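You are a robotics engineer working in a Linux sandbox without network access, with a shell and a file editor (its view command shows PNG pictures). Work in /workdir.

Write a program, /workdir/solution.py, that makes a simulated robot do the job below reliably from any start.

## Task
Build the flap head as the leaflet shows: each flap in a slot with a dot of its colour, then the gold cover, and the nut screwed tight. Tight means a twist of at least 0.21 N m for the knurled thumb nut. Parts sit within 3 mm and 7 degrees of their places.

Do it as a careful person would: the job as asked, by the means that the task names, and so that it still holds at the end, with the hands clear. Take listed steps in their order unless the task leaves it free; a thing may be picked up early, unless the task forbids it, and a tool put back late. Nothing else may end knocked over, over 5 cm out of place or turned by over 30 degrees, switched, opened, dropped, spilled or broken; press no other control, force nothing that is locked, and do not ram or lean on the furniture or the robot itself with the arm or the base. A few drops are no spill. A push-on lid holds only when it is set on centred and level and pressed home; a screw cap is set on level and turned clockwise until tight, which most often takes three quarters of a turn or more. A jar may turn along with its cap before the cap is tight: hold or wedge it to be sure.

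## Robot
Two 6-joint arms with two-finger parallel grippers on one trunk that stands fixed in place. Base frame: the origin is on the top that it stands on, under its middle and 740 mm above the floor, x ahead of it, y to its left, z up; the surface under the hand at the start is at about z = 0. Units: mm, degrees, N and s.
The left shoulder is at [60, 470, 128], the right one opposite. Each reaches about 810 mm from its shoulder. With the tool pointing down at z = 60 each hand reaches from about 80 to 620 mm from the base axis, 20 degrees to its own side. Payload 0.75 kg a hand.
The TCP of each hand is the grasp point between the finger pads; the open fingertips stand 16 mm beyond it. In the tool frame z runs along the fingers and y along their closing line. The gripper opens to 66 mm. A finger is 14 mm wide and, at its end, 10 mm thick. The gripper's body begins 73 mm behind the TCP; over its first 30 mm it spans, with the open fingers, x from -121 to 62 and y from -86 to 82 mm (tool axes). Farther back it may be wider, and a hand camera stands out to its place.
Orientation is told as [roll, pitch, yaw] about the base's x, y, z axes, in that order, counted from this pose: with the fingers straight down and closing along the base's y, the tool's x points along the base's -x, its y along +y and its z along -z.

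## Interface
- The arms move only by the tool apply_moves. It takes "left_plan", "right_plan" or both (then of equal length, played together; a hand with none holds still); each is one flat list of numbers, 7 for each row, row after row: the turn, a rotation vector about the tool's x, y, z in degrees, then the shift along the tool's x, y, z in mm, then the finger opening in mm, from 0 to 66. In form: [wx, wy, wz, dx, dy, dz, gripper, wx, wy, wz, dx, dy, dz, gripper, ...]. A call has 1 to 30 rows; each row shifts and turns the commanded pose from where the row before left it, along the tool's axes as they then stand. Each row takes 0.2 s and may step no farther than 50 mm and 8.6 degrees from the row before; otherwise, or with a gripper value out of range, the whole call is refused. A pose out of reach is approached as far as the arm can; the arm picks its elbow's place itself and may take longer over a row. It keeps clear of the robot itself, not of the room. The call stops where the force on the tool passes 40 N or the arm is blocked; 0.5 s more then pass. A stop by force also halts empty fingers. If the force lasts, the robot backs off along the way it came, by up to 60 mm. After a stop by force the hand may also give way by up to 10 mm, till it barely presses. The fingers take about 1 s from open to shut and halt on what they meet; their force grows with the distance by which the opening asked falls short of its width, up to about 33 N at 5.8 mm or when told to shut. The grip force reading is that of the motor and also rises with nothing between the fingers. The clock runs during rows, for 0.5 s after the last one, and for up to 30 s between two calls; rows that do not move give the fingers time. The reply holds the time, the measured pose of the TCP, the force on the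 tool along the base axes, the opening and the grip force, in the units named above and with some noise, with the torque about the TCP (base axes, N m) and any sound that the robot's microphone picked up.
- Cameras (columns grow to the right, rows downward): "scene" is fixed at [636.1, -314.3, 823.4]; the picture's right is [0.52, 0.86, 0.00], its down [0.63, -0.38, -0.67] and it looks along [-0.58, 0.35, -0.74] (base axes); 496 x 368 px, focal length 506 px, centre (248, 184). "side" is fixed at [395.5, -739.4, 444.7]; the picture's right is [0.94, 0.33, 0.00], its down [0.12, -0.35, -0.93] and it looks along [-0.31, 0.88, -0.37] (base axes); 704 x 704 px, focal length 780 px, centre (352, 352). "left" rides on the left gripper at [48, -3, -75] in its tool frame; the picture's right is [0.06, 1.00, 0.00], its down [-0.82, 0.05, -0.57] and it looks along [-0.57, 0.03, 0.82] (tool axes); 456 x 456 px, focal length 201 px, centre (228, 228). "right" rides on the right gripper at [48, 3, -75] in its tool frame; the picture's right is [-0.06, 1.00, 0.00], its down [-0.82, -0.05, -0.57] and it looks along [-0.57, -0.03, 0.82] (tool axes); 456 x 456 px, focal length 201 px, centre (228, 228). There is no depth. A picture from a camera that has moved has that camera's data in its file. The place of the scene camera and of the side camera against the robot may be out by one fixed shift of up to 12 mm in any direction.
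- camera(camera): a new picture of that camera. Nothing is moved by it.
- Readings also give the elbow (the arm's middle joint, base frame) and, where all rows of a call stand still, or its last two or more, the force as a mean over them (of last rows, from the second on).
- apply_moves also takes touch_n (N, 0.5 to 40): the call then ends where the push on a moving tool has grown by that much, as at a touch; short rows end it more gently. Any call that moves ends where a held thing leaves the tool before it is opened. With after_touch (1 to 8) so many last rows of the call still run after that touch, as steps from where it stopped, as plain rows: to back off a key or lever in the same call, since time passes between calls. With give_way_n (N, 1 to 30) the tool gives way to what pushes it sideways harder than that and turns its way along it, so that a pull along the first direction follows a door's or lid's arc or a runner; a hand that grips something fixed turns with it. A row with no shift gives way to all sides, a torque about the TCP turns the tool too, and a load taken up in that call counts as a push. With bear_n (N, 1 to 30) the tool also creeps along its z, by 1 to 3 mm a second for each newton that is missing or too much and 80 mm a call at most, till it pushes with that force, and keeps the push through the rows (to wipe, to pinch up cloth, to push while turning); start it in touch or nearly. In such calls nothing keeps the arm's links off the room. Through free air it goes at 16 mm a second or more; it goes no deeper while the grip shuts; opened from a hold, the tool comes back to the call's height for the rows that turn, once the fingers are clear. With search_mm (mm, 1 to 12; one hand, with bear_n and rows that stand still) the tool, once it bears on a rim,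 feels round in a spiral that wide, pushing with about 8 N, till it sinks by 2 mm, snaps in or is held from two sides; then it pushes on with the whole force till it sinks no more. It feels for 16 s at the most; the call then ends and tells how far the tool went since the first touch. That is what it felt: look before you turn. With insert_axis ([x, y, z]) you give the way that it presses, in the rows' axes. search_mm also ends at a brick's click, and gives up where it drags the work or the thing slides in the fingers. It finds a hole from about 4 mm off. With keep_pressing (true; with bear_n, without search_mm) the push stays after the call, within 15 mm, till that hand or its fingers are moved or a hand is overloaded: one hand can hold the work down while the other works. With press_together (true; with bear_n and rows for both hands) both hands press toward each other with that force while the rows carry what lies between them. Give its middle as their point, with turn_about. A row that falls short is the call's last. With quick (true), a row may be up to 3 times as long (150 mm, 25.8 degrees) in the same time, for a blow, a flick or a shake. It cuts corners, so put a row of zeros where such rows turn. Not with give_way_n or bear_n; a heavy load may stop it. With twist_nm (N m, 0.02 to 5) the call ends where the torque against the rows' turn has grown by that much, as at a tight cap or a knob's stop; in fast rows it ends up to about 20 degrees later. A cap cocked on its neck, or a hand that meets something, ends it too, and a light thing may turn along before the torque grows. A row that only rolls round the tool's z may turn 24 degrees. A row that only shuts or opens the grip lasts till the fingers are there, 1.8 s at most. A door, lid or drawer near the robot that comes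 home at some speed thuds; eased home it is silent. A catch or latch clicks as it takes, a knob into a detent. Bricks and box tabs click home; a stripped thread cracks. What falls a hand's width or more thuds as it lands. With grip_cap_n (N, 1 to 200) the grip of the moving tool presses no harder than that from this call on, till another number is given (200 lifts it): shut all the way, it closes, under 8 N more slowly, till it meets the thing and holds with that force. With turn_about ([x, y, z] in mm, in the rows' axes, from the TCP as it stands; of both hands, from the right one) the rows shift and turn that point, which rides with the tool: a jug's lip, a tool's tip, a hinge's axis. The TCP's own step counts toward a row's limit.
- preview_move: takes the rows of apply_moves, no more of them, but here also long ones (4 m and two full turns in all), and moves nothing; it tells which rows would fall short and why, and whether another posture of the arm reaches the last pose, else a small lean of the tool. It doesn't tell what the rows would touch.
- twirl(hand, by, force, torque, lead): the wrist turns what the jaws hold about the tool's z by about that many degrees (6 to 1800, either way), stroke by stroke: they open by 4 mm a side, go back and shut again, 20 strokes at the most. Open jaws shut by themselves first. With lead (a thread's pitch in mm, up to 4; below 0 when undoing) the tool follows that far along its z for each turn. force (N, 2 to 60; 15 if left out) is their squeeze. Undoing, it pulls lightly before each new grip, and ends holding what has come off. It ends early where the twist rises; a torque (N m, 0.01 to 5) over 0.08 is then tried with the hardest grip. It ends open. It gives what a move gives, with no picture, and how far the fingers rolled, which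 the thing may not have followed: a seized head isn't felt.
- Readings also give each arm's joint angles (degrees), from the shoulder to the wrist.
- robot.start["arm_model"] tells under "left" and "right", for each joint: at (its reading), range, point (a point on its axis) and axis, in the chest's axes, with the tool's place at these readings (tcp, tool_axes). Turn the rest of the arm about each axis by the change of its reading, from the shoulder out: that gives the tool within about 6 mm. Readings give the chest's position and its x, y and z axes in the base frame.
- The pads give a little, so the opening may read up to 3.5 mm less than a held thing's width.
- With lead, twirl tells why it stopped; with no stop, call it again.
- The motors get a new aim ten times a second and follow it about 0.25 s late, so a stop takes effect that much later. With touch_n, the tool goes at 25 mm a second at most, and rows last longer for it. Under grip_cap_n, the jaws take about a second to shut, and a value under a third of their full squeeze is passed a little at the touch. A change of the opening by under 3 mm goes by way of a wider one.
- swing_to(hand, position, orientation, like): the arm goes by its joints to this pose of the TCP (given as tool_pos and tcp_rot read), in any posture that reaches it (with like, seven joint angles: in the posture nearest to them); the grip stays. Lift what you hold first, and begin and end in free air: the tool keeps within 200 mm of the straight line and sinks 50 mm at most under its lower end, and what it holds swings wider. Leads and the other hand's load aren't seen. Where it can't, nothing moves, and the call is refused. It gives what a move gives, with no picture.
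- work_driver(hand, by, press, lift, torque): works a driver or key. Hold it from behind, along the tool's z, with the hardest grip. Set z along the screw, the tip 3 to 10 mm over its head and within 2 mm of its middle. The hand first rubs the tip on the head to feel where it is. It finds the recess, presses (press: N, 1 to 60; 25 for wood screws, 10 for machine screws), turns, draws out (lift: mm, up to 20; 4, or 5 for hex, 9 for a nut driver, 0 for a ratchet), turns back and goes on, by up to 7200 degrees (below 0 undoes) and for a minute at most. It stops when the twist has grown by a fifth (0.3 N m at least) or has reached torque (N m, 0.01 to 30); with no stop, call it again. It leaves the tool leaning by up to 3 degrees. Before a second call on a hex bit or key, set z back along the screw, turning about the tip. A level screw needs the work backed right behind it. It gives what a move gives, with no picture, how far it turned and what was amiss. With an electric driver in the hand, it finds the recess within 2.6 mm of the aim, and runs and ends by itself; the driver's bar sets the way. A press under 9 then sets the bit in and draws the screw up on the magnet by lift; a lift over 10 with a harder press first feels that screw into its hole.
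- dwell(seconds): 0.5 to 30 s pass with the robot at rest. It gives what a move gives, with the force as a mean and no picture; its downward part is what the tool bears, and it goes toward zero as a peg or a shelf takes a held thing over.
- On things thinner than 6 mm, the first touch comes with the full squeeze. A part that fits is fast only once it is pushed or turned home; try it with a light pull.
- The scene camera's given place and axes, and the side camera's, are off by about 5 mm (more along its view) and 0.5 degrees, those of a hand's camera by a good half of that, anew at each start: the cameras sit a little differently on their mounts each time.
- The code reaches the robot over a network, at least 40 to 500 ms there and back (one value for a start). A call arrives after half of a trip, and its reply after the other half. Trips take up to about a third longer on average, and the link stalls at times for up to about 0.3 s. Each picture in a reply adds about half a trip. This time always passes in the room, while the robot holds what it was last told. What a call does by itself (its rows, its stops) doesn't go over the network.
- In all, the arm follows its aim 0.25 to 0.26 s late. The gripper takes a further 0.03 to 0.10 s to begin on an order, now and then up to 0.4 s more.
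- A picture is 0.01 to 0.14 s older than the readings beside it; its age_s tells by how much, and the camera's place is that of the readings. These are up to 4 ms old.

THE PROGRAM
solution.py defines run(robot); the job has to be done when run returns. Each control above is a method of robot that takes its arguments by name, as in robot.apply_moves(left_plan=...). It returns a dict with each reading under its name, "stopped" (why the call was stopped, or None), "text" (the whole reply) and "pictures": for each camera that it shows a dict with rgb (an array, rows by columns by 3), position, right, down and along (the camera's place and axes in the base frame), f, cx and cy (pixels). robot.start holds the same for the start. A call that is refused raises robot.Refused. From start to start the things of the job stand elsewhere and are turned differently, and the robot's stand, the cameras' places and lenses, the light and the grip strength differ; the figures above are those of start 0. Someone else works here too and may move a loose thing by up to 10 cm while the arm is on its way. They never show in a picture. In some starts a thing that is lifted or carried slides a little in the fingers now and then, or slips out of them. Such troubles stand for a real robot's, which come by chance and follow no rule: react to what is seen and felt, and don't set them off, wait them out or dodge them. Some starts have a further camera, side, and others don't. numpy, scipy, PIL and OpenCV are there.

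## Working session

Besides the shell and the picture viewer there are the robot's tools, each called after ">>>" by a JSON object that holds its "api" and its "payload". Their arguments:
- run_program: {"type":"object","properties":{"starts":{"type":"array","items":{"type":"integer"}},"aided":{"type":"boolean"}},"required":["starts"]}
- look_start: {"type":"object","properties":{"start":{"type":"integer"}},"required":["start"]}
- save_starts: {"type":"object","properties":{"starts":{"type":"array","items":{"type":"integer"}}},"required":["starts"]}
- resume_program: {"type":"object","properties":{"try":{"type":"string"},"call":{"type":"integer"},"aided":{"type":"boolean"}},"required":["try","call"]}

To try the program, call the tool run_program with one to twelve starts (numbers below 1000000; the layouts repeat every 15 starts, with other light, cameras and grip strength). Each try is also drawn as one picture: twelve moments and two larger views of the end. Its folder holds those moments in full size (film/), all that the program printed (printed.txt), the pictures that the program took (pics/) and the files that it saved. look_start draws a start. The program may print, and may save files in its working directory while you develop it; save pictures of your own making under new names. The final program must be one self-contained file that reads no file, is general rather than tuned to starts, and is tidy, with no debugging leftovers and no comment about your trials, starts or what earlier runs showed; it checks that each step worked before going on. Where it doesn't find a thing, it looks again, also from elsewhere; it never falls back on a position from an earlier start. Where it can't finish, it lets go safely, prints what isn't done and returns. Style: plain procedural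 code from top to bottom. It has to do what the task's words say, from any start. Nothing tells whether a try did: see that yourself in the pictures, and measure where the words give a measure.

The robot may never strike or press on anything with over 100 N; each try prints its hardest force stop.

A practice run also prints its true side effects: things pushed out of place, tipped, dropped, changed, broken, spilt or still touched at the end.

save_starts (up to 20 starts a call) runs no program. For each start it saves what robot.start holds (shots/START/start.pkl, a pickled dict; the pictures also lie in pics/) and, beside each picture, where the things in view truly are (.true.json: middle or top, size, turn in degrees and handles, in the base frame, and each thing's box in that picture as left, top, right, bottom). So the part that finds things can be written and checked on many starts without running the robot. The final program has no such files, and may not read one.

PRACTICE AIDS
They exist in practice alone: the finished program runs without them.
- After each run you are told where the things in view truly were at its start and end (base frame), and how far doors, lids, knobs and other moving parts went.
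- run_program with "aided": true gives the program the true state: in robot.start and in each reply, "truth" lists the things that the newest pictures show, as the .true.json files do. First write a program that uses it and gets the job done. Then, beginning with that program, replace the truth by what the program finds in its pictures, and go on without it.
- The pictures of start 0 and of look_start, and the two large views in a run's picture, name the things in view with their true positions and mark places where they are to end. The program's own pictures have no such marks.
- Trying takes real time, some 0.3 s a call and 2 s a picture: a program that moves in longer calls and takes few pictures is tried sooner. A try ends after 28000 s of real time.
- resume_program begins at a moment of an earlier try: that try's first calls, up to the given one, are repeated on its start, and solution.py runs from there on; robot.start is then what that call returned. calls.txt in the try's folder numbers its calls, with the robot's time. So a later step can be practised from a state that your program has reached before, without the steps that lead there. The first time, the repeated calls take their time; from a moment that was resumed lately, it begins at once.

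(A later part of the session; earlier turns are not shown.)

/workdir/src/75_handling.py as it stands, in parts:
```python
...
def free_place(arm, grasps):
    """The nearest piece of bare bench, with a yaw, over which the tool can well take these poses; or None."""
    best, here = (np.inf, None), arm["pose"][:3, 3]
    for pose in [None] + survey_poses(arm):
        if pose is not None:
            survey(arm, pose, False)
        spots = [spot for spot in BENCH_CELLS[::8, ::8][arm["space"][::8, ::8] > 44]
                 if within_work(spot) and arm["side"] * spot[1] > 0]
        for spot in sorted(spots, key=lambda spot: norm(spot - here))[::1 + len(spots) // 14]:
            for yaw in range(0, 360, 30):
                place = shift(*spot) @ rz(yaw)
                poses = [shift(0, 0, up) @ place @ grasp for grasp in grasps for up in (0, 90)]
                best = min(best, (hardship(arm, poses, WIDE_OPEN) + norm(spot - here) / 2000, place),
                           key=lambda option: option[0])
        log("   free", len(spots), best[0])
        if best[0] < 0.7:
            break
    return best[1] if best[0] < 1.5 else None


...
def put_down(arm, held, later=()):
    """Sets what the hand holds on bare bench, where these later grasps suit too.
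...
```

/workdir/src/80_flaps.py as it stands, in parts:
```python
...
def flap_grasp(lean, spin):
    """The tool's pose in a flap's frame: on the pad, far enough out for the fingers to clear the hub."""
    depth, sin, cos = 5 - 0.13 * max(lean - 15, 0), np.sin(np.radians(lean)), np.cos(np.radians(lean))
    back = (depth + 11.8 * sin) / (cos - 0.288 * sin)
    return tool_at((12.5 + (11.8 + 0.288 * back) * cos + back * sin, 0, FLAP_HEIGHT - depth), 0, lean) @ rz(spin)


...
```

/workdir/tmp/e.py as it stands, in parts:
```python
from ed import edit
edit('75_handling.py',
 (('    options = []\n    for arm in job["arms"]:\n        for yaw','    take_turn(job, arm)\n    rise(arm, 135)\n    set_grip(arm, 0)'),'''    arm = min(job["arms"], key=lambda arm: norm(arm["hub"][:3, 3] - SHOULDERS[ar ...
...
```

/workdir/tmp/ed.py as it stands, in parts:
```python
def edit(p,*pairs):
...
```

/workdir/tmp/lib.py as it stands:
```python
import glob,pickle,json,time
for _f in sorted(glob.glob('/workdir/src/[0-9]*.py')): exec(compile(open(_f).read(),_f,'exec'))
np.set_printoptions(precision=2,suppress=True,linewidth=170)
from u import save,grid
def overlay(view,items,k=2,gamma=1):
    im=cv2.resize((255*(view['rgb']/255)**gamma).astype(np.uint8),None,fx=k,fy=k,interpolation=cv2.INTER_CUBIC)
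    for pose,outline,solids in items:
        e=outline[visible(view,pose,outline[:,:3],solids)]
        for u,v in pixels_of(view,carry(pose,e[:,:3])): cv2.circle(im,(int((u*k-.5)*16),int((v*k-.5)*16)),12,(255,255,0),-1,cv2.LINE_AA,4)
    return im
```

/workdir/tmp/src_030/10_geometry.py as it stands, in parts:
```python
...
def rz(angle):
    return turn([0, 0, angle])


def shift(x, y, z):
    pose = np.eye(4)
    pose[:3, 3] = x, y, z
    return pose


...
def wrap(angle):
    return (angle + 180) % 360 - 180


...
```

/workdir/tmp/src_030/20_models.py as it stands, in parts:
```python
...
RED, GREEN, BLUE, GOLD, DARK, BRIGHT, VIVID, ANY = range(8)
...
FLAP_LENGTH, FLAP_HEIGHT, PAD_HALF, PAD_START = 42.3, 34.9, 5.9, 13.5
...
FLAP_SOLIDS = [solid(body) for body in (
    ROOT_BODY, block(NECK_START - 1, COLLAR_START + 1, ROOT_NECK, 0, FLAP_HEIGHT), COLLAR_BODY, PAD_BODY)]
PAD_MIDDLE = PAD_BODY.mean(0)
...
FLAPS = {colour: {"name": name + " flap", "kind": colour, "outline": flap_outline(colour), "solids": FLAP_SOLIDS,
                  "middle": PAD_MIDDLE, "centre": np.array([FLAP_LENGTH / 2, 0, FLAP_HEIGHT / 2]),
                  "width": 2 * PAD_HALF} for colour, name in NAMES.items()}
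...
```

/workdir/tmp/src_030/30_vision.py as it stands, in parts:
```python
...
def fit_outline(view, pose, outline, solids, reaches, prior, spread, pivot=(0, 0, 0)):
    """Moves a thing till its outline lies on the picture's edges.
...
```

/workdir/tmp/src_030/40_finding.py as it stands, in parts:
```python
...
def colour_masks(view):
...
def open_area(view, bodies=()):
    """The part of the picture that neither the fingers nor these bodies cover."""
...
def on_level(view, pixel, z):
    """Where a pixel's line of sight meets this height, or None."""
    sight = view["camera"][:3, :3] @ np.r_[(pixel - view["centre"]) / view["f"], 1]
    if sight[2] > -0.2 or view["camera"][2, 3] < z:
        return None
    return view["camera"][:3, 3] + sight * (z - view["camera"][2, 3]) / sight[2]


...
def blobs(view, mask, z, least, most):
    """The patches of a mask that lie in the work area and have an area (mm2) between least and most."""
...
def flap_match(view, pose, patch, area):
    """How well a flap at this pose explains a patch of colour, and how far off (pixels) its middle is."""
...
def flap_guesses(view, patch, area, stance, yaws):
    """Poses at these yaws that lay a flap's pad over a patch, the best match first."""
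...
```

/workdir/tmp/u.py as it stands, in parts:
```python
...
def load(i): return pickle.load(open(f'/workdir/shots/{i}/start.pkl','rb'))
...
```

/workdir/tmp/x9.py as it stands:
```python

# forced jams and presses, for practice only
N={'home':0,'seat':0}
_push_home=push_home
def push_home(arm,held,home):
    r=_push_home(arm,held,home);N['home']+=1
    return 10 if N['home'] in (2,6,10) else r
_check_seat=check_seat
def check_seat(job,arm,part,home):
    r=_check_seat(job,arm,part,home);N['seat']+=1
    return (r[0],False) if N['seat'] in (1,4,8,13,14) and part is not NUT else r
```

```bash
cd /workdir; cat src/80_flaps.py src/85_cover_nut.py src/90_run.py; cat tmp/show.py tmp/sh2.py tmp/d.sh tmp/ed.py
```

```text
# ---------------------------------------------------------------- the flaps

END_GRIP = 56.0  # the opening for a flap that is gripped by its ends


def flap_grasp(lean, spin):
    """The tool's pose in a flap's frame: on the pad, far enough out for the fingers to clear the hub."""
    depth, sin, cos = 5 - 0.13 * max(lean - 15, 0), np.sin(np.radians(lean)), np.cos(np.radians(lean))
    back = (depth + 11.8 * sin) / (cos - 0.288 * sin)
    return tool_at((12.5 + (11.8 + 0.288 * back) * cos + back * sin, 0, FLAP_HEIGHT - depth), 0, lean) @ rz(spin)


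def best_grasp(arm, flap, slot):
    """The cost and the grasp that suit both the place where a flap stands and its slot.

    The camera sees more with the hand unspun, so the spun hand serves where the other cannot.
    """
    options = []
    for spin in (0, 180):
        for lean in range(-15, 31, 5):
            grasp = flap_grasp(lean, spin)
            hard = max(hardship(arm, [shift(0, 0, up) @ flap @ grasp for up in (0, 45, 110)], 30),
                       hardship(arm, [shift(0, 0, up) @ arm["hub"] @ seat(slot) @ grasp for up in (0, 30, 65)], 20))
            options.append((hard + ((lean - 10) / 60) ** 2 + spin / 500, grasp))
    return min(options, key=lambda option: option[0])


def stand_up(job, arm, flap):
    """Turns a lying flap upright: gripped by its ends with the hand leaning back, set down leaning forward.

    Where there is no room for that grip, the flap is only taken to a free place.
    """
    turning = [low_grasp(yaw, 48) for yaw in (90, -90)]
    hard, grasp = min(((low_hardship(arm, footing(flap) @ grasp, END_GRIP), grasp) for grasp in turning),
                      key=lambda option: option[0])
    cramped = hard > 1 or has_failed(job, footing(flap) @ grasp)
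    if cramped:
        hard, grasp = best_low_grasp(job, arm, flap, (0, 90, 180, 270), END_GRIP)
    log("STAND UP", middle_of(flap), hard, cramped)
    held = pick(job, arm, flap, grasp, END_GRIP) if hard < 3 else None
    if held is None:
        return
    if cramped:
        put_down(arm, held @ inv(STANCES["lying"]), turning[:1])
    else:
        upright = held @ shift(0, 0, FLAP_HEIGHT) @ rx(180) if held[2, 2] > 0 else held
        put_down(arm, upright @ shift(FLAP_LENGTH / 2, 0, 0), [shift(-FLAP_LENGTH / 2, 0, 0) @ flap_grasp(10, 0)])


def fetch_flap(job, arm, flaps, slot):
    """Picks up the standing flap that is easiest to take to a slot. Returns its pose on the tool, or None."""
    options = []
    for flap in flaps:
        if flap["stance"] == "upright":
            cost, grasp = best_grasp(arm, footing(flap), slot)
            options.append((cost - flap["score"] + 0.3 * has_failed(job, footing(flap) @ grasp), flap, grasp))
    if not options:
        stand_up(job, arm, flaps[0])
        return None
    cost, flap, grasp = min(options, key=lambda option: option[0])
    log("SLOT", slot, flap["part"]["name"], middle_of(flap), "cost", round(cost + flap["score"], 2), as_step(inv(DOWN) @ grasp)[:3])
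    return check_hold(arm, flap["part"], pick(job, arm, flap, grasp, 32))


def insert_flap(job, arm, part, held, slot):
    """Slides the held flap into its slot and lets go. If it will not go in, or jams, it is put down: then False."""
    mouth = shift(0, 0, FLAP_HEIGHT) @ seat(slot)
    spun = inv(held)[0, 0] > 0
    travel(arm, arm["hub"] @ mouth @ shift(-55 * spun, 0, 35 + 10 * spun) @ inv(held))
    held, entered = enter(job, arm, part, held, mouth, FLAP_HEIGHT)
    if not entered or push_home(arm, held, seat(slot)) > 7:
        rise(arm, 125)
        if holds(arm, part):
            put_down(arm, held)
            return False
    set_grip(arm, 21, 2)
    rise(arm, 125)
    set_grip(arm, WIDE_OPEN)
    return True


def fit_flap(job, slot):
    """Fills a slot with a flap of its dot's colour; tells whether that worked."""
    part = FLAPS[job["colours"][slot]]
    for attempt in range(ATTEMPTS):
        arm, flaps = seek(job, part, attempt)
        if not flaps:
            break
        held = fetch_flap(job, arm, flaps, slot)
        if held is None or not insert_flap(job, arm, part, held, slot):
            continue
        if is_seated(job, arm, part, seat(slot), [(3, 0, FLAP_HEIGHT), (5, 0, FLAP_HEIGHT)]):
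            job["filled"].append(slot)
            return True
    return False


# ---------------------------------------------------------------- the cover and the nut

TIGHT, TIGHTEN_TO = 0.21, 0.36
PITCH, STROKE_END = 1.5, 155.0


def sits_firmly(part, held):
    """Whether a round part lies level in the fingers, and deep enough in them to be carried."""
    return held[2, 2] < -0.985 and carry(inv(held), FINGERTIP)[:, 2].min() < part["height"] - 5


def fetch_round(job, arm, thing, opening):
    """Picks the cover or the nut up by its rim. Returns its pose on the tool, or None.

    If it has slid in the fingers, or could only be taken at a slant, it is set down to be taken anew.
    """
    part = thing["part"]
    hard, grasp = best_low_grasp(job, arm, thing, range(0, 360, 15), opening)
    log("FETCH", part["name"], middle_of(thing), "cost", round(hard, 2))
    held = pick(job, arm, thing, grasp, opening) if hard < 3 else None
    if held is None:
        return None
    held = check_hold(arm, part, held @ rz(heading(-inv(held)[:, 0])))
    if held is None or sits_firmly(part, held):
        return held
    place = footing(thing) @ rz(heading(-grasp[:, 0]))
    if grasp[2, 2] < -0.99 and place[2, 3] < 4 and to_hub(arm, place[None, :3, 3])[0] > 60:
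        set_down(arm, place @ inv(held))
    else:
        put_down(arm, held)
    return None


def over_stud(job, arm, part, held, depth):
    """Sets the held cover or nut on the stud's tip. If it will not go on, it is put down: then None.

    Returns its pose on the tool as if it were not turned on the hub.
    """
    yaw = easiest_yaw(arm, arm["hub"][:3, 3], (95, 160), WIDE_OPEN)[0]
    turned = rz(yaw - heading(arm["hub"][:, 0]))
    mouth = shift(0, 0, STUD_TOP) @ turned
    travel(arm, arm["hub"] @ mouth @ shift(part["width"] / 2 + 8, 0, 28) @ inv(held))
    held, entered = enter(job, arm, part, held, mouth, depth)
    if holds(arm, part) and not entered:
        put_down(arm, held)
        return None
    return held @ inv(turned)


def fit_cover(job):
    """Lays the cover over the stud on the flaps; tells whether that worked."""
    for attempt in range(ATTEMPTS):
        arm, covers = seek(job, COVER, attempt)
        if not covers:
            break
        held = fetch_round(job, arm, covers[0], WIDE_OPEN)
        if held is not None:
            held = over_stud(job, arm, COVER, held, STUD_TOP - COVER_SEAT[2, 3])
        if held is None:
            continue
        if holds(arm, COVER):
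            push_home(arm, held, COVER_SEAT)
        set_grip(arm, WIDE_OPEN, 4)
        rise(arm, 135)
        if is_seated({**job, "covered": True}, arm, COVER, COVER_SEAT, ring(18, 2, COVER["height"])):
            job["covered"] = True
            break
    return job["covered"]


def twist(arm):
    """The torque that the wrist's motor gives, clockwise from above."""
    return float(-read_pose(arm["name"], arm["reply"])[:3, 2] @ arm["reply"][arm["name"] + "_ft_torque"])


def roll_to(arm, angle, sink=0.0, rows=1, **options):
    """Turns the last joint to this angle while the hand sinks a little."""
    change = joints_for(arm, shift(0, 0, -sink) @ arm["pose"]) - joints_for(arm, arm["pose"])
    change[5] = angle - arm["aim"][5]
    return play(arm, [arm["aim"] + change * (k + 1) / rows for k in range(rows)], rest=1, **options)


def over_nut(arm, height):
    """The upright tool on the stud's axis, rolled as it is now."""
    return tool_at(carry(arm["hub"], [0, 0, height]), heading(-arm["pose"][:, 0]))


def grip_nut_anew(arm, angle, height):
    """Opens, rolls back to this angle and shuts round the nut. Returns the friction of the wrist."""
    set_grip(arm, 48)
    if norm(as_step(inv(over_nut(arm, arm["pose"][2, 3])) @ arm["pose"])) > 6:
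        log("   OFF CENTRE")
        rise(arm, height + 30)
        settle(arm, over_nut(arm, height + 30), 2.0)
        glide(arm, over_nut(arm, height + 2))
    roll_to(arm, angle, arm["pose"][2, 3] - height - 2)
    friction = abs(twist(arm))
    settle(arm, over_nut(arm, height), 2.0, 3)
    set_grip(arm, 0)
    return friction


def run_down(arm, friction):
    """Turns the nut through one stroke, in short pieces. Tells whether it still runs freely."""
    while arm["aim"][5] < STROKE_END - 1:
        angle = min(arm["aim"][5] + 31, STROKE_END)
        done = roll_to(arm, angle, PITCH * 31 / 360, 10, twist_nm=0.15)
        log("      turned", round(arm["joints"][5]), round(twist(arm), 2), arm["pose"][:3, 3], arm["gap"])
        if not done or twist(arm) > friction + 0.13:
            return False
    return True


def tighten(arm, friction):
    """Turns on in small steps till the nut resists enough. Returns the greatest twist that it took."""
    greatest = 0.0
    for _ in range(30):
        if greatest > TIGHTEN_TO or not roll_to(arm, arm["aim"][5] + 1.5):
            break
        greatest = max(greatest, twist(arm) - friction)
    log("   tight", arm["joints"][5], greatest, friction)
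    return greatest


def screw_nut(arm):
    """Runs the nut down stroke by stroke and tightens it; tells whether it is tight."""
    frictions, free, tight = [], True, False
    for _ in range(16):
        frictions.append(grip_nut_anew(arm, -STROKE_END if free else -30, NUT_SEAT[2, 3] + 22 + 1.5 * free))
        log("   stroke", free, arm["pose"][:3, 3], arm["gap"], frictions[-1])
        if not holds(arm, NUT):
            break
        if free:
            free = run_down(arm, np.median(frictions))
        elif tighten(arm, np.median(frictions)) > TIGHT + 0.05:
            tight = True
            break
        else:
            free = True
    set_grip(arm, 48)
    rise(arm, 140)
    return tight


def start_nut(arm, held):
    """Presses the held nut lightly on the stud and, if the tool is upright, turns it into the thread."""
    glide(arm, arm["hub"] @ shift(0, 0, STUD_TOP - 9) @ inv(held), False, 4)
    if norm(arm["pose"][:2, 2]) < 0.07:
        run_down(arm, 0.12)


def fit_nut(job):
    """Screws the nut down on the cover; tells whether it is tight there."""
    there = False
    for attempt in range(ATTEMPTS):
        if not there:
            arm, nuts = seek(job, NUT, attempt)
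            if not nuts:
                break
            held = fetch_round(job, arm, nuts[0], 48)
            if held is not None:
                held = over_stud(job, arm, NUT, held, 6)
            if held is None:
                continue
            if holds(arm, NUT):
                start_nut(arm, held)
        tight = (there or holds(arm, NUT)) and screw_nut(arm)
        set_grip(arm, WIDE_OPEN, 4)
        rise(arm, 140)
        there, down = check_seat(job, arm, NUT, NUT_SEAT)
        if tight and down:
            job["tight"] = True
            break
    return job["tight"]


# ---------------------------------------------------------------- the job

def build(job):
    """Does the leaflet's steps in their order, and stops at one that does not work."""
    for arm in job["arms"]:
        if not find_bearings(job, arm):
            print("The hub was not found.")
            return
        log("bearings", arm["name"], arm["offsets"], as_step(arm["hub"])[2:5], job["colours"])
    for colour in NAMES:
        for slot in range(9):
            if job["colours"][slot] == colour and not fit_flap(job, slot):
                return
    if fit_cover(job):
        fit_nut(job)


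def run(robot):
    job = {"arms": [make_arm(robot, name) for name in ("left", "right")], "turn": None, "readings": [],
           "failed": [], "filled": [], "covered": False, "tight": False}
    try:
        build(job)
    except robot.Refused as refusal:
        print("A move was refused:", refusal)
    for arm in job["arms"]:
        if arm["grip"] == 0:
            put_down(arm, inv(tool_at((0, 0, 22), 0)))
        park(arm)
    missing = [name for name, done in ((f"{9 - len(job['filled'])} of the flaps", len(job["filled"]) == 9),
                                       ("the cover", job["covered"]), ("the nut", job["tight"])) if not done]
    print("Not done: " + ", ".join(missing) + "." if missing else "The flap head is built and its nut is tight.")
import sys
from lib import *
run=sys.argv[1];V=pickle.load(open(f'/workdir/runs/{run}/views.pkl','rb'));idx=[int(a) for a in sys.argv[2].split(',')]
k=int(sys.argv[3]) if len(sys.argv)>3 else 2
box=[int(a) for a in sys.argv[4].split(',')] if len(sys.argv)>4 else [0,456,0,456]
ims=[]
for i in idx:
    v=V[i];v['rgb']=v['rgb'].astype(np.float32);items=[]
    for f in v['fits']:
        if f[1] is None: continue
        if f[0]=='hub': items.append((f[1],*hub_scene(*f[2:])))
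        else: items.append(f[1:4])
    im=overlay(v,items,k,.8)[box[0]*k:box[1]*k,box[2]*k:box[3]*k].copy();cv2.putText(im,str(i),(5,25),0,.8,(255,0,255),2);ims.append(im)
save('/workdir/tmp/z.png',grid(ims,min(len(ims),max(1,1850//ims[0].shape[1]))))
print(len(V))
import sys
from lib import *
ims=[]
for a in sys.argv[1:]:
    run,i=a.split(':');V=pickle.load(open(f'/workdir/runs/{run}/views.pkl','rb'))
    for j in i.split(','):
        im=V[int(j)]['rgb'].copy();cv2.putText(im,run[4:]+':'+j,(5,25),0,.7,(255,0,255),2);ims.append(im)
save('/workdir/tmp/z.png',grid(ims,min(4,len(ims))))
#!/bin/bash
cd /workdir; python tmp/r.py $1 ${2:-400} | grep -v -E "^   (S[0-9]|Fcover) c=0.[0-9]+: (slid[^ ]* )?v+ L (H[0-9.]* )+ok( -)*$"
def edit(p,*pairs):
    p='/workdir/src/'+p
    s=open(p).read()
    for a,b in pairs:
        if isinstance(a,tuple):
            i=s.index(a[0]);j=s.index(a[1],i) if a[1] else len(s); s=s[:i]+b+s[j:]
        else:
            assert a in s,(p,a); s=s.replace(a,b)
    open(p,'w').write(s)
```

```bash
cd /workdir/tmp; python sh2.py 031_start4:24,26,35,36,38,41,43,47; sed -n 120,200p ../runs/031_start4/log.txt | cut -c1-200
```

```text
(no output)
```

View /workdir/tmp/z.png

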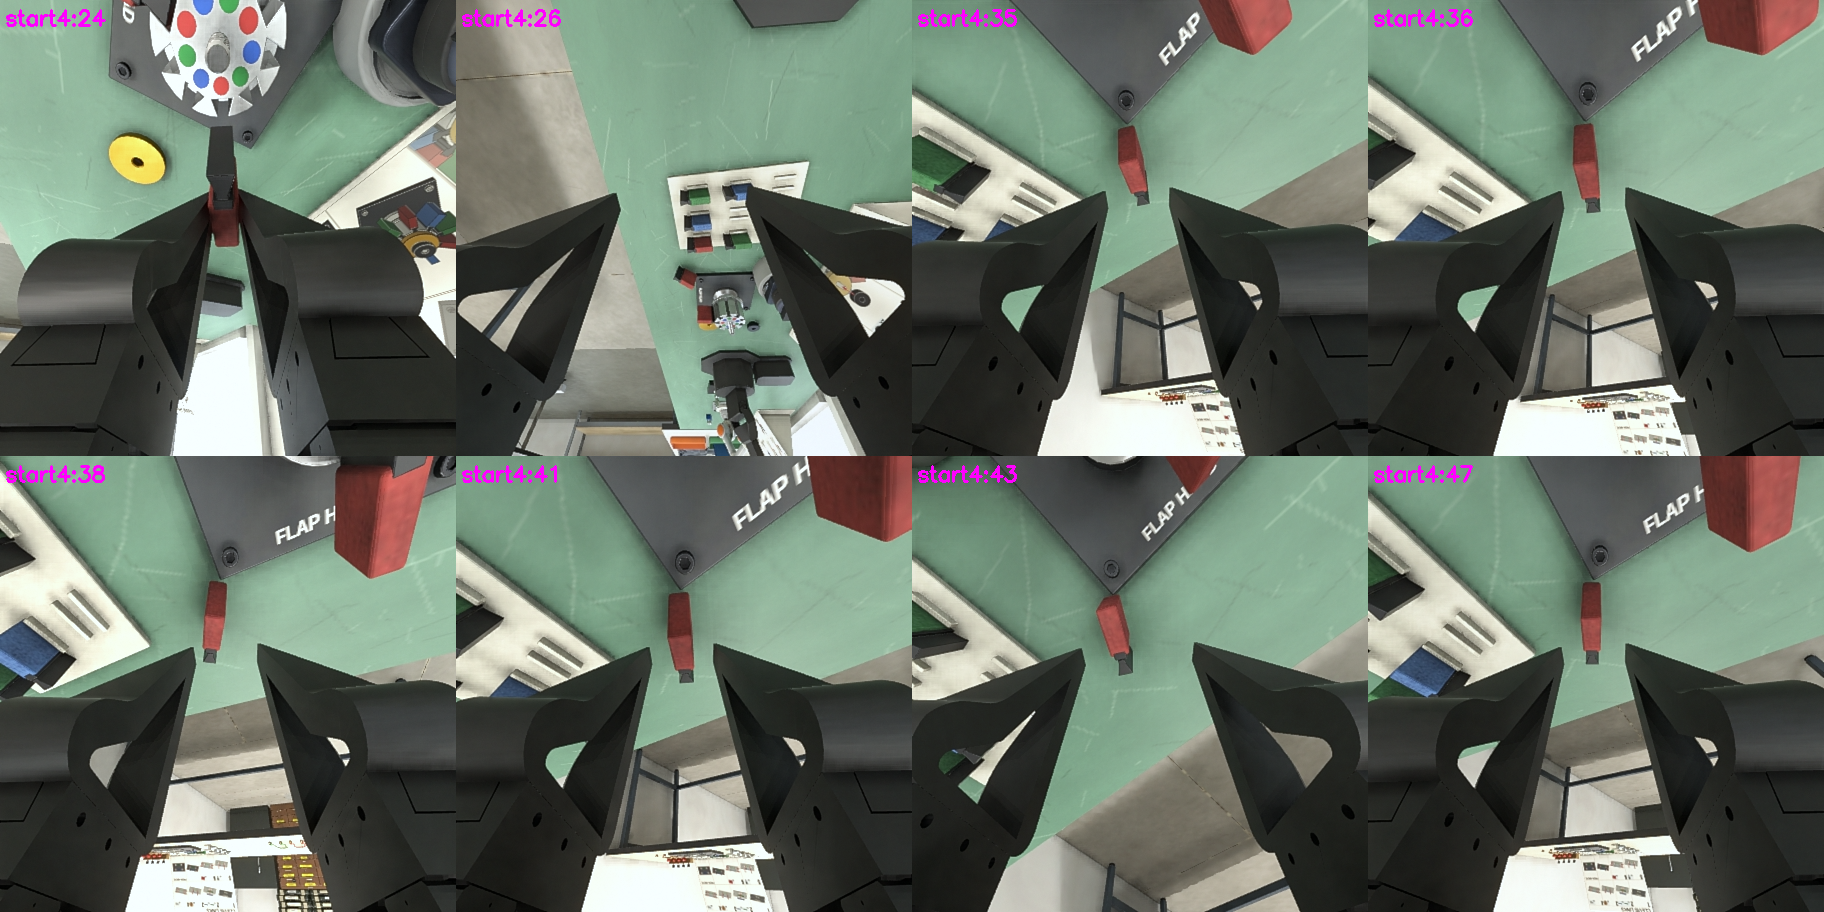

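```bash
cd /workdir/tmp; python show.py 031_start4 35,36,41 4 80,240,150,300; ls ../runs/031_start4/film; cp z.png z1.png
```

```text
56
00_0s.png
01_29s.png
02_51s.png
03_74s.png
04_104s.png
05_134s.png
06_179s.png
07_223s.png
08_280s.png
09_350s.png
10_437s.png
11_528s.png
```

View /workdir/tmp/z.png

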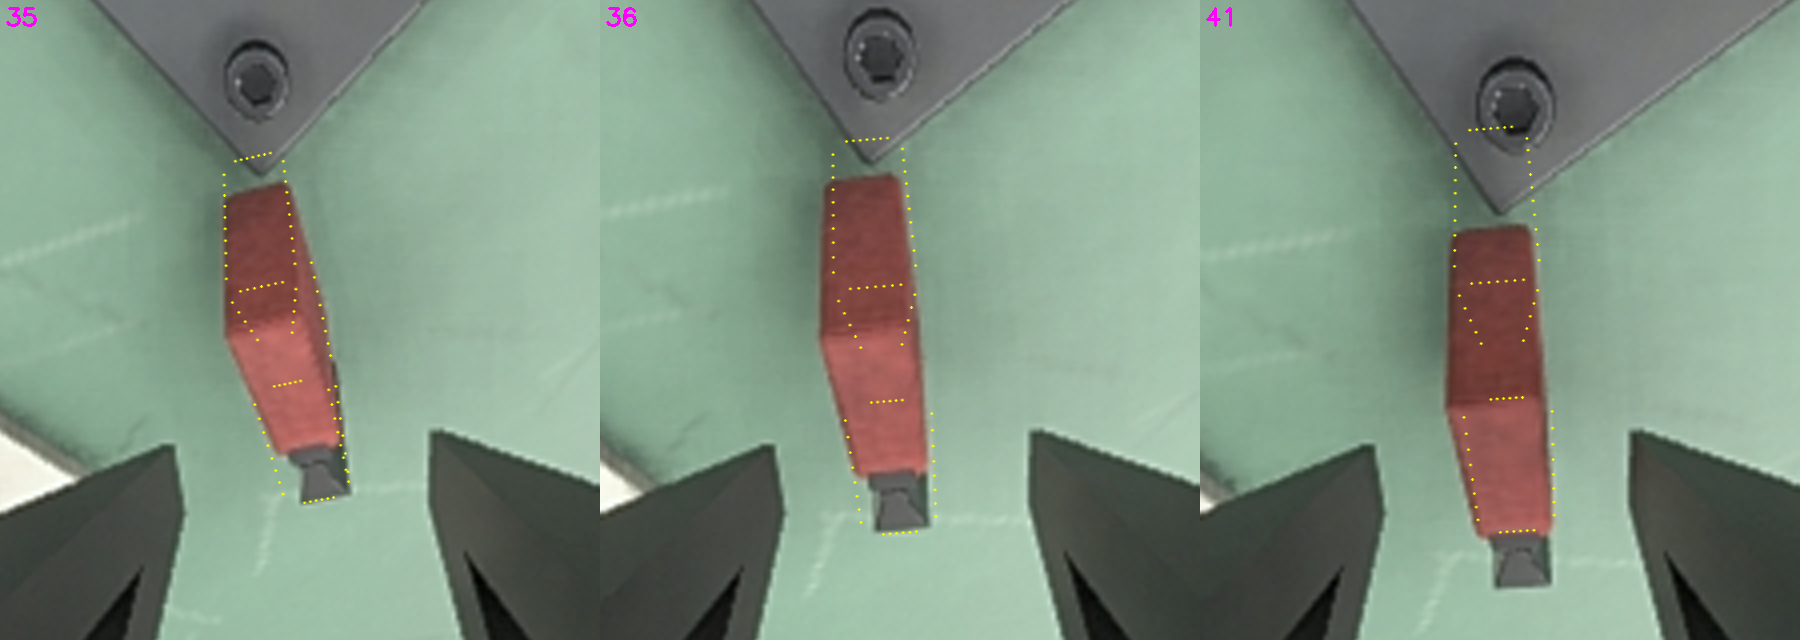

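View /workdir/runs/031_start4/film.png

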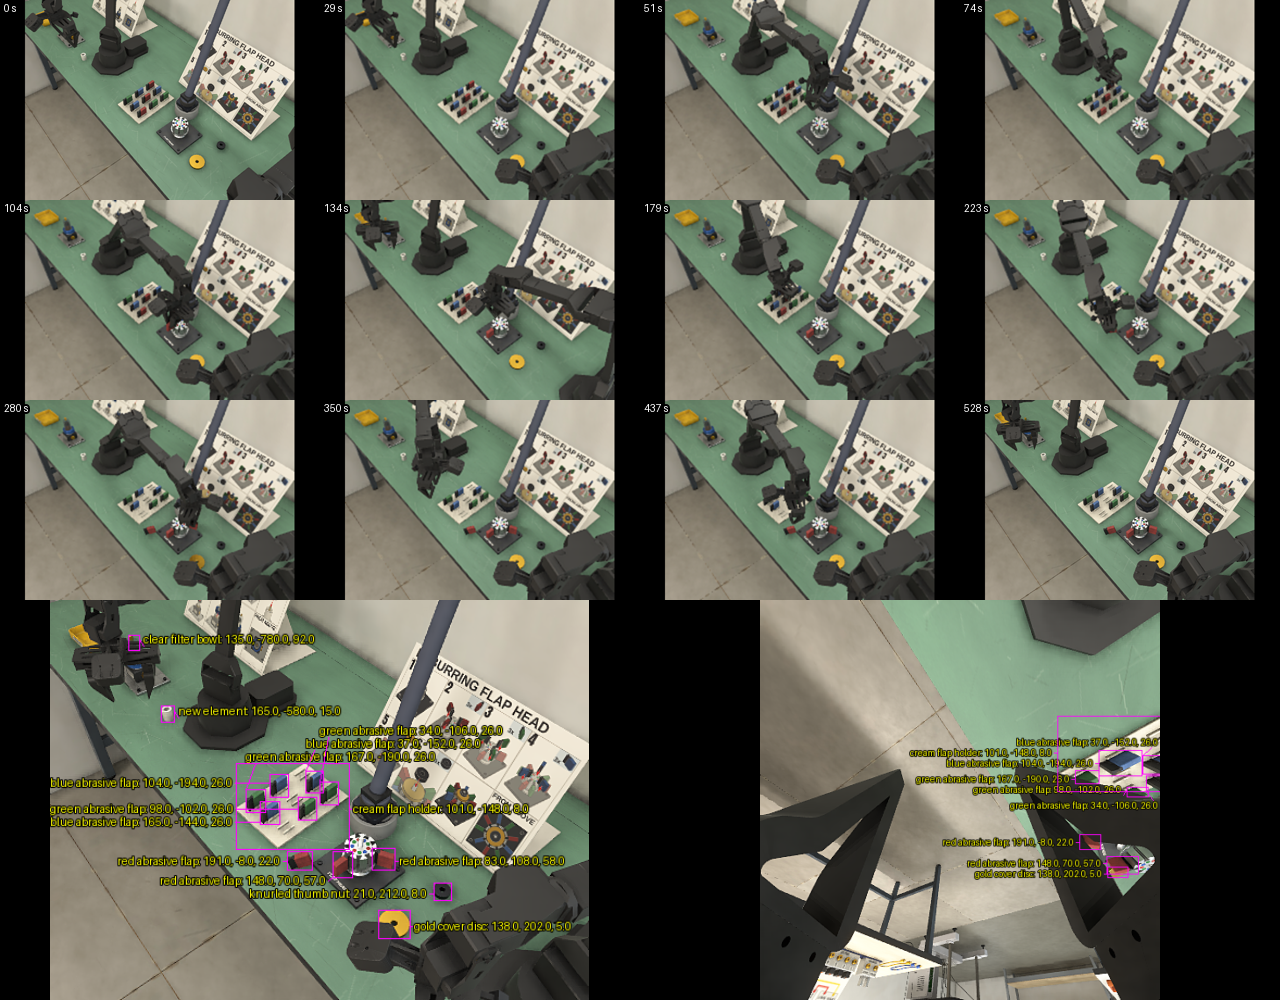

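```bash
cd /workdir/tmp; python -c "
import cv2,numpy as np
a=[cv2.imread('../runs/031_start4/film/%s'%n) for n in ('07_223s.png','08_280s.png','11_528s.png')]
print(a[0].shape)
cv2.imwrite('z.png',np.hstack([cv2.resize(i[190:290,190:320],None,fx=4.7,fy=4.7,interpolation=cv2.INTER_CUBIC) for i in a]))"; grep -n -i -E "put|drop|slip|side eff" ../runs/031_start4/printed.txt | head
```

```text
(400, 640, 3)
```

View /workdir/tmp/z.png

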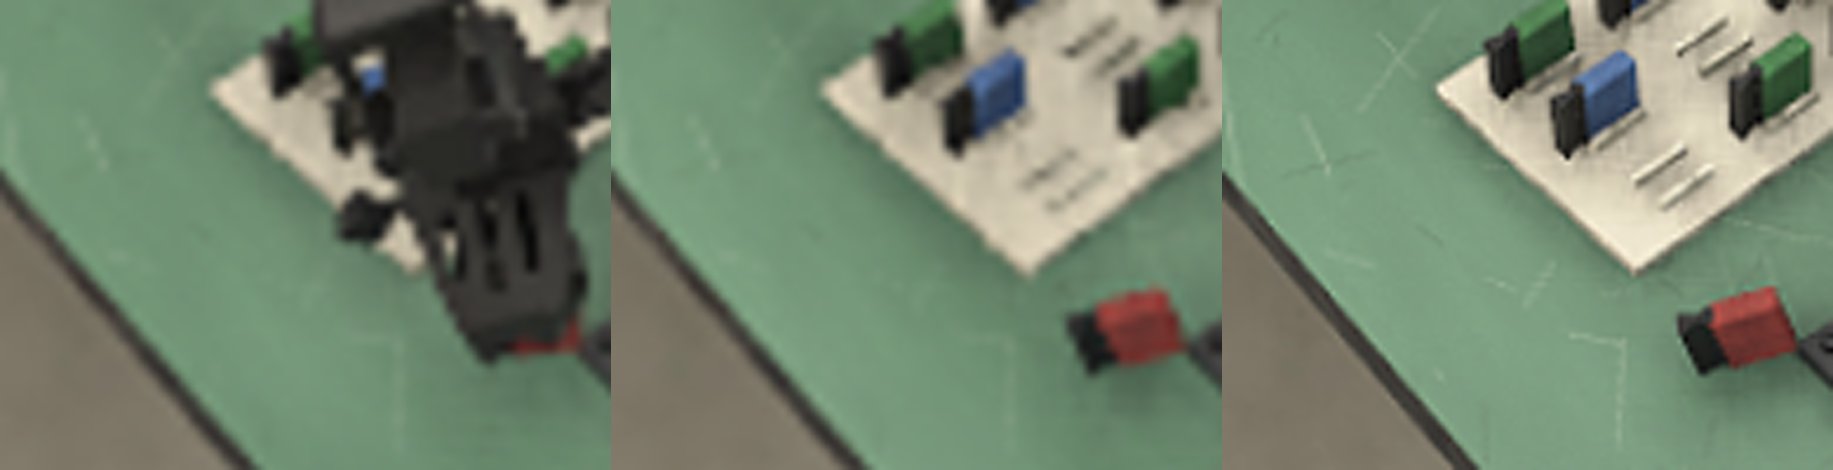

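```bash
cd /workdir/tmp; cat lib.py; cat > t1.py <<'E'
from lib import *
V=pickle.load(open('/workdir/runs/031_start4/views.pkl','rb'))
for i in (26,34,35,36,37,38,39,40,42,43,44,46):
    v=V[i];v['rgb']=v['rgb'].astype(np.float32)
    area=open_area(v)
    for mask in blobs(v,colour_masks(v)[RED]&area,20,120,2200):
        patch={"mask": mask, "size": mask.sum(), "middle": np.argwhere(mask).mean(0)[::-1]}
        pl=on_level(v,patch['middle'],20)
        if np.hypot(pl[0]-175,pl[1]-3)>25: continue
        c=flap_guesses(v,patch,area,'upright',range(0,360,15))
        out=[]
        for g in (c[0],next(g for g in c if abs(wrap(g[1]-c[0][1]))>120)):
            for tilt in (1,12):
                pose,share=fit_outline(v,g[2],FLAPS[RED]['outline'],FLAP_SOLIDS,[6,4,3,2,2],g[2],[1,tilt,10,6,6,5],PAD_MIDDLE)
                out.append((g[1],round(g[0],2),round(share,2),round(flap_match(v,pose,patch,area)[0],2),round(np.degrees(pose[2,0]))))
        print(i,np.array(out).tolist())
E
python t1.py
```

```text
import glob,pickle,json,time
for _f in sorted(glob.glob('/workdir/src/[0-9]*.py')): exec(compile(open(_f).read(),_f,'exec'))
np.set_printoptions(precision=2,suppress=True,linewidth=170)
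from u import save,grid
def overlay(view,items,k=2,gamma=1):
    im=cv2.resize((255*(view['rgb']/255)**gamma).astype(np.uint8),None,fx=k,fy=k,interpolation=cv2.INTER_CUBIC)
    for pose,outline,solids in items:
        e=outline[visible(view,pose,outline[:,:3],solids)]
        for u,v in pixels_of(view,carry(pose,e[:,:3])): cv2.circle(im,(int((u*k-.5)*16),int((v*k-.5)*16)),12,(255,255,0),-1,cv2.LINE_AA,4)
    return im
26 [[345.0, 0.67, 0.44, 0.67, 0.0], [345.0, 0.67, 0.57, 0.6, -8.0], [165.0, 0.54, 0.51, 0.52, 0.0], [165.0, 0.54, 0.94, 0.53, 15.0]]
34 [[330.0, 0.77, 0.6, 0.77, -1.0], [330.0, 0.77, 0.71, 0.77, -11.0], [150.0, 0.57, 0.64, 0.55, 0.0], [150.0, 0.57, 1.0, 0.6, 14.0]]
35 [[150.0, 0.71, 0.79, 0.67, 1.0], [150.0, 0.71, 1.0, 0.8, 14.0], [330.0, 0.46, 0.3, 0.45, 0.0], [330.0, 0.46, 0.27, 0.46, 3.0]]
36 [[150.0, 0.74, 0.73, 0.7, 0.0], [150.0, 0.74, 0.92, 0.84, 14.0], [330.0, 0.47, 0.23, 0.47, 0.0], [330.0, 0.47, 0.32, 0.48, 5.0]]
37 [[345.0, 0.69, 0.57, 0.68, 0.0], [345.0, 0.69, 0.49, 0.67, -7.0], [165.0, 0.57, 0.45, 0.57, 0.0], [165.0, 0.57, 0.9, 0.51, 15.0]]
38 [[150.0, 0.77, 0.78, 0.72, 0.0], [150.0, 0.77, 1.0, 0.85, 14.0], [330.0, 0.46, 0.25, 0.45, 0.0], [330.0, 0.46, 0.28, 0.44, -1.0]]
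39 [[330.0, 0.7, 0.49, 0.65, 0.0], [330.0, 0.7, 0.49, 0.65, -1.0], [150.0, 0.54, 0.57, 0.5, 0.0], [150.0, 0.54, 1.0, 0.62, 14.0]]
40 [[150.0, 0.74, 0.74, 0.68, 0.0], [150.0, 0.74, 1.0, 0.81, 14.0], [330.0, 0.46, 0.27, 0.42, 0.0], [330.0, 0.46, 0.26, 0.44, 0.0]]
42 [[345.0, 0.55, 0.39, 0.55, 0.0], [345.0, 0.55, 0.43, 0.56, -6.0], [165.0, 0.53, 0.54, 0.51, 0.0], [165.0, 0.53, 0.88, 0.59, 15.0]]
43 [[330.0, 0.73, 0.55, 0.71, 0.0], [330.0, 0.73, 0.63, 0.6, -4.0], [150.0, 0.72, 0.56, 0.74, 0.0], [150.0, 0.72, 1.0, 0.82, 14.0]]
44 [[330.0, 0.74, 0.6, 0.77, 0.0], [330.0, 0.74, 0.57, 0.76, -7.0], [165.0, 0.53, 0.42, 0.47, 0.0], [165.0, 0.53, 0.64, 0.53, 16.0]]
46 [[330.0, 0.75, 0.51, 0.75, 0.0], [330.0, 0.75, 0.64, 0.74, -10.0], [150.0, 0.57, 0.66, 0.53, 0.0], [150.0, 0.57, 0.96, 0.57, 15.0]]
```

```bash
cd /workdir/tmp; cat > e1.py <<'E'
from ed import edit
edit('75_handling.py',
 ('''                place = shift(*spot) @ rz(yaw)
''','''                place = shift(*spot) @ rz(yaw) @ shift(*-grasps[0][:2, 3], 0)
'''),
 ('''    """The nearest piece of bare bench, with a yaw, over which the tool can well take these poses; or None."""''',
  '''    """A place over which the tool can well take these poses, the first amid bare bench; or None."""'''))
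edit('80_flaps.py',
 ('''        put_down(arm, upright @ shift(FLAP_LENGTH / 2, 0, 0), [shift(-FLAP_LENGTH / 2, 0, 0) @ flap_grasp(10, 0)])''',
  '''        put_down(arm, upright, [flap_grasp(10, 0)])'''))
E
python e1.py; cd ..; grep -n -E "PUT DOWN|PRESS|free |sits" runs/031_start67/log.txt | cut -c1-150; tmp/build.sh tmp/dev.py tmp/x9.py
```

```text
27:      [view 17 t=117]   sits 0.82 [ 0.3  -0.09 -0.17] True
28:PRESS right -0.0
29:      [view 18 t=141]   sits 0.7 [ 0.46 -0.08  1.67] True
64:   free 19 0.15266258698506172
65:PUT DOWN [ 72.15 146.    28.72]
131:      [view 39 t=344]   sits 0.82 [ 0.23 -0.27 -0.33] True
154:      [view 47 t=405]   sits 0.88 [ 0.33 -0.27  0.39] True
155:PRESS right 59.99999999999999
156:      [view 48 t=430]   sits 0.77 [0.34 0.1  0.18] True
177:      [view 58 t=499]   sits 0.75 [-0.09 -0.32  0.05] True
201:   free 19 0.14861047144509845
202:PUT DOWN [ 62.59 157.52  30.6 ]
229:      [view 73 t=642]   sits 0.97 [-0.02 -0.07  1.17] True
252:      [view 81 t=707]   sits 0.7 [0.34 0.01 1.41] True
253:PRESS right 90.0
254:      [view 82 t=730]   sits 0.8 [-0.04  0.02  0.78] True
279:      [view 92 t=808]   sits 0.88 [ 0.09 -0.25 -0.6 ] True
301:   free 19 0.13521843022034516
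302:PUT DOWN [ 72.64 146.18  28.81]
352:      [view 109 t=974]   sits 0.9 [ 0.3  -0.04  0.03] True
374:      [view 117 t=1042]   sits 0.84 [ 0.37  0.05 -0.02] True
398:      [view 127 t=1142]   sits 0.78 [ 0.08 -0.05  0.  ] True
399:PRESS right -90.00000000000001
400:      [view 128 t=1162]   sits 0.81 [ 0.08 -0.02  0.05] True
401:PRESS right 90.0
402:      [view 129 t=1179]   sits 0.88 [ 0.05 -0.04  0.02] True
503:      [view 137 t=1583]   sits 0.83 [-0.33  0.66 -0.34] True
1870 solution.py
```

>>> {"api": "run_program", "payload": {"starts": [4,7,12]}}

```text
start 4: the program ran to its end; ended at 1618 s after 833 calls; force stops 0; side effects: none; picture: runs/032_start4/film.png
truly, at the start (base frame, mm): red abrasive flap middle [101.0, -148.0, 26.0], turned -176.0 degrees; green abrasive flap middle [168.0, -190.0, 26.0], turned -176.0 degrees; blue abrasive flap middle [37.0, -152.0, 26.0], turned -176.0 degrees; red abrasive flap middle [162.0, -98.0, 26.0], turned -176.0 degrees; green abrasive flap middle [98.0, -102.0, 26.0], turned -176.0 degrees; blue abrasive flap middle [104.0, -194.0, 26.0], turned -176.0 degrees; red abrasive flap middle [40.0, -198.0, 26.0], turned -176.0 degrees; green abrasive flap middle [34.0, -106.0, 26.0], turned -176.0 degrees; blue abrasive flap middle [165.0, -144.0, 26.0], turned -176.0 degrees; gold cover disc middle [138.0, 202.0, 5.0], turned 96.0 degrees; knurled thumb nut middle [21.0, 212.0, 8.0], turned 109.0 degrees; new element middle [165.0, -580.0, 15.0], turned 90.0 degrees; cream flap holder middle [101.0, -148.0, 8.0], turned 94.0 degrees; sample clevis pin middle [105.0, 680.0, 38.0], turned 110.0 degrees
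truly, at the end (base frame, mm): red abrasive flap middle [83.0, 33.0, 57.0], turned -120.0 degrees; green abrasive flap middle [139.0, 98.0, 58.0], turned 40.0 degrees; blue abrasive flap middle [113.0, 113.0, 58.0], turned 80.0 degrees; red abrasive flap middle [83.0, 108.0, 57.0], turned 120.0 degrees; green abrasive flap middle [64.0, 85.0, 57.0], turned 160.0 degrees; blue abrasive flap middle [138.0, 42.0, 57.0], turned -40.0 degrees; red abrasive flap middle [148.0, 70.0, 57.0], turned 0.0 degrees; green abrasive flap middle [112.0, 27.0, 57.0], turned -80.0 degrees; blue abrasive flap middle [64.0, 55.0, 57.0], turned -160.0 degrees; gold cover disc middle [105.0, 70.0, 81.0], turned 72.0 degrees; knurled thumb nut middle [105.0, 70.0, 93.0], turned 100.0 degrees; new element middle [165.0, -580.0, 15.0], turned 90.0 degrees; sample clevis pin middle [105.0, 680.0, 38.0], turned 110.0 degrees; cream flap holder middle [101.0, -148.0, 8.0], turned 94.0 degrees; black pin block middle [105.0, 680.0, 9.0], turned 86.0 degrees; clear filter bowl middle [135.0, -780.0, 92.0], turned 90.0 degrees
The flap head is built and its nut is tight.

start 7: the program ran to its end; ended at 1701 s after 941 calls; force stops 0; side effects: none; picture: runs/032_start7/film.png
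truly, at the start (base frame, mm): red abrasive flap middle [210.0, 151.0, 26.0], turned 15.0 degrees; green abrasive flap middle [137.0, 179.0, 26.0], turned 15.0 degrees; blue abrasive flap middle [272.0, 167.0, 26.0], turned 15.0 degrees; red abrasive flap middle [160.0, 90.0, 26.0], turned 15.0 degrees; green abrasive flap middle [222.0, 107.0, 26.0], turned 15.0 degrees; blue abrasive flap middle [199.0, 196.0, 26.0], turned 15.0 degrees; red abrasive flap middle [261.0, 212.0, 26.0], turned 15.0 degrees; green abrasive flap middle [284.0, 123.0, 26.0], turned 15.0 degrees; blue abrasive flap middle [149.0, 135.0, 26.0], turned 15.0 degrees; gold cover disc middle [3.0, -255.0, 5.0], turned -103.0 degrees; knurled thumb nut middle [146.0, -251.0, 8.0], turned -79.0 degrees; cream flap holder middle [210.0, 151.0, 8.0], turned -75.0 degrees; leaflet middle [488.0, -29.0, 133.0], turned -100.0 degrees
truly, at the end (base frame, mm): red abrasive flap middle [167.0, -32.0, 58.0], turned 60.0 degrees; green abrasive flap middle [112.0, -98.0, 57.0], turned -140.0 degrees; blue abrasive flap middle [112.0, -42.0, 57.0], turned 140.0 degrees; red abrasive flap middle [167.0, -108.0, 57.0], turned -60.0 degrees; green abrasive flap middle [186.0, -85.0, 58.0], turned -20.0 degrees; blue abrasive flap middle [186.0, -55.0, 57.0], turned 20.0 degrees; red abrasive flap middle [102.0, -70.0, 57.0], turned -180.0 degrees; green abrasive flap middle [138.0, -27.0, 57.0], turned 100.0 degrees; blue abrasive flap middle [137.0, -113.0, 58.0], turned -100.0 degrees; gold cover disc middle [145.0, -70.0, 81.0], turned -103.0 degrees; knurled thumb nut middle [145.0, -70.0, 93.0], turned -84.0 degrees; cream flap holder middle [210.0, 155.0, 8.0], turned -74.0 degrees; sample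 clevis pin middle [145.0, -680.0, 38.0], turned -70.0 degrees; black pin block middle [145.0, -680.0, 9.0], turned -94.0 degrees; leaflet middle [464.0, 780.0, 133.0], turned -90.0 degrees
The flap head is built and its nut is tight.

start 12: the program ran to its end; ended at 1224 s after 752 calls; force stops 0; side effects: none; picture: runs/032_start12/film.png
truly, at the start (base frame, mm): red abrasive flap middle [152.0, -162.0, 26.0], turned -167.0 degrees; green abrasive flap middle [225.0, -192.0, 26.0], turned -167.0 degrees; blue abrasive flap middle [90.0, -177.0, 26.0], turned -167.0 degrees; red abrasive flap middle [204.0, -102.0, 26.0], turned -167.0 degrees; green abrasive flap middle [142.0, -117.0, 26.0], turned -167.0 degrees; blue abrasive flap middle [163.0, -207.0, 26.0], turned -167.0 degrees; red abrasive flap middle [101.0, -221.0, 26.0], turned -167.0 degrees; green abrasive flap middle [79.0, -132.0, 26.0], turned -167.0 degrees; blue abrasive flap middle [215.0, -147.0, 26.0], turned -167.0 degrees; gold cover disc middle [238.0, 241.0, 5.0], turned 113.0 degrees; knurled thumb nut middle [123.0, 239.0, 8.0], turned 85.0 degrees; sample clevis pin middle [155.0, 630.0, 38.0], turned 110.0 degrees; new element middle [215.0, -630.0, 15.0], turned 90.0 degrees; black pin block middle [155.0, 630.0, 9.0], turned 86.0 degrees
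truly, at the end (base frame, mm): red abrasive flap middle [198.0, 20.0, 57.0], turned 0.0 degrees; green abrasive flap middle [188.0, 48.0, 57.0], turned 40.0 degrees; blue abrasive flap middle [114.0, 5.0, 57.0], turned -160.0 degrees; red abrasive flap middle [133.0, -17.0, 57.0], turned -120.0 degrees; green abrasive flap middle [114.0, 35.0, 57.0], turned 160.0 degrees; blue abrasive flap middle [4.0, -336.0, 18.0], turned -1.0 degrees; red abrasive flap middle [133.0, 58.0, 58.0], turned 120.0 degrees; green abrasive flap middle [163.0, -23.0, 57.0], turned -80.0 degrees; blue abrasive flap middle [163.0, 63.0, 57.0], turned 80.0 degrees; gold cover disc middle [238.0, 241.0, 5.0], turned 113.0 degrees; knurled thumb nut middle [123.0, 239.0, 8.0], turned 85.0 degrees; sample clevis pin middle [155.0, 630.0, 38.0], turned 110.0 degrees; black pin block middle [155.0, 630.0, 9.0], turned 86.0 degrees; cream flap holder middle [153.0, -164.0, 8.0], turned 103.0 degrees; new element middle [215.0, -630.0, 15.0], turned 90.0 degrees
Not done: 1 of the flaps, the cover, the nut.
```

```bash
cd /workdir; grep -n -E "PUT DOWN|PRESS|free |seek|SLOT" runs/032_start12/log.txt | cut -c1-230 | tail -32; grep -h -E "PUT DOWN|free " runs/032_start{4,7}/log.txt
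```

```text
263:      [view 101 t=798]seek blue flap right []
264:      [view 102 t=802]seek blue flap right [('lying', 0.83, array([ 177.38, -289.08,    9.71])), ('upright', 0.48, array([  78.6 , -179.09,   22.43]))]
265:SLOT 5 blue flap [  78.6  -179.09   22.43] cost 0.05 [  0. -10.   0.]
287:      [view 110 t=862]seek blue flap right []
288:      [view 111 t=865]seek blue flap right [('lying', 0.7, array([ 177.58, -291.11,    8.99]))]
294:   free 34 0.26382781603898053
295:PUT DOWN [   0.   -324.     25.78]
306:      [view 115 t=912]seek blue flap right [('upright', 0.75, array([   8.29, -337.67,   15.86]))]
307:SLOT 8 blue flap [   8.29 -337.67   15.86] cost 0.02 [ 0. -5.  0.]
310:      [view 118 t=939]seek blue flap right []
311:      [view 119 t=944]seek blue flap right []
312:      [view 120 t=951]seek blue flap left []
313:      [view 121 t=956]seek blue flap left []
314:      [view 122 t=960]seek blue flap left [('lying', 0.54, array([138.53,  42.8 ,  11.  ]))]
317:      [view 123 t=964]seek blue flap left []
318:      [view 124 t=968]seek blue flap left [('upright', 0.51, array([145.68,  48.53,  21.64]))]
319:SLOT 8 blue flap [145.68  48.53  21.64] cost 0.11 [  0. -15.   0.]
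321:      [view 126 t=986]seek blue flap left []
322:      [view 127 t=990]seek blue flap left []
323:      [view 128 t=997]seek blue flap right [('upright', 0.45, array([  10.75, -339.06,   20.86]))]
324:SLOT 8 blue flap [  10.75 -339.06   20.86] cost 0.32 [ 0. -5.  0.]
326:      [view 130 t=1021]seek blue flap right [('upright', 0.5, array([   9.54, -336.68,   16.94]))]
327:SLOT 8 blue flap [   9.54 -336.68   16.94] cost 0.62 [ 0. -5.  0.]
329:      [view 132 t=1051]seek blue flap right [('upright', 0.48, array([   6.36, -336.91,   17.79]))]
330:SLOT 8 blue flap [   6.36 -336.91   17.79] cost 0.92 [ 0. -5.  0.]
332:      [view 134 t=1086]seek blue flap right [('upright', 0.65, array([   8.99, -335.39,   17.99]))]
333:SLOT 8 blue flap [   8.99 -335.39   17.99] cost 1.22 [ 0. -5.  0.]
335:      [view 136 t=1113]seek blue flap right []
336:      [view 137 t=1117]seek blue flap right [('upright', 0.47, array([   3.57, -338.55,   19.67]))]
337:SLOT 8 blue flap [   3.57 -338.55   19.67] cost 1.52 [ 0. -5.  0.]
339:      [view 139 t=1170]seek blue flap right [('upright', 0.48, array([   1.51, -338.21,   18.77]))]
340:SLOT 8 blue flap [   1.51 -338.21   18.77] cost 1.82 [ 0. -5.  0.]
   free 8 0.10886990640471335
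PUT DOWN [192.   -12.    29.34]
   free 10 0.11079031120944198
PUT DOWN [192.   -12.    26.07]
   free 11 0.10349030252895923
PUT DOWN [192.  -12.   31.1]
   free 14 0.15121395317950018
PUT DOWN [ 48.   132.    28.28]
   free 18 0.14904154512964066
PUT DOWN [ 48.   132.    36.11]
   free 18 0.13476035985452667
PUT DOWN [ 48.  132.   29.2]
```

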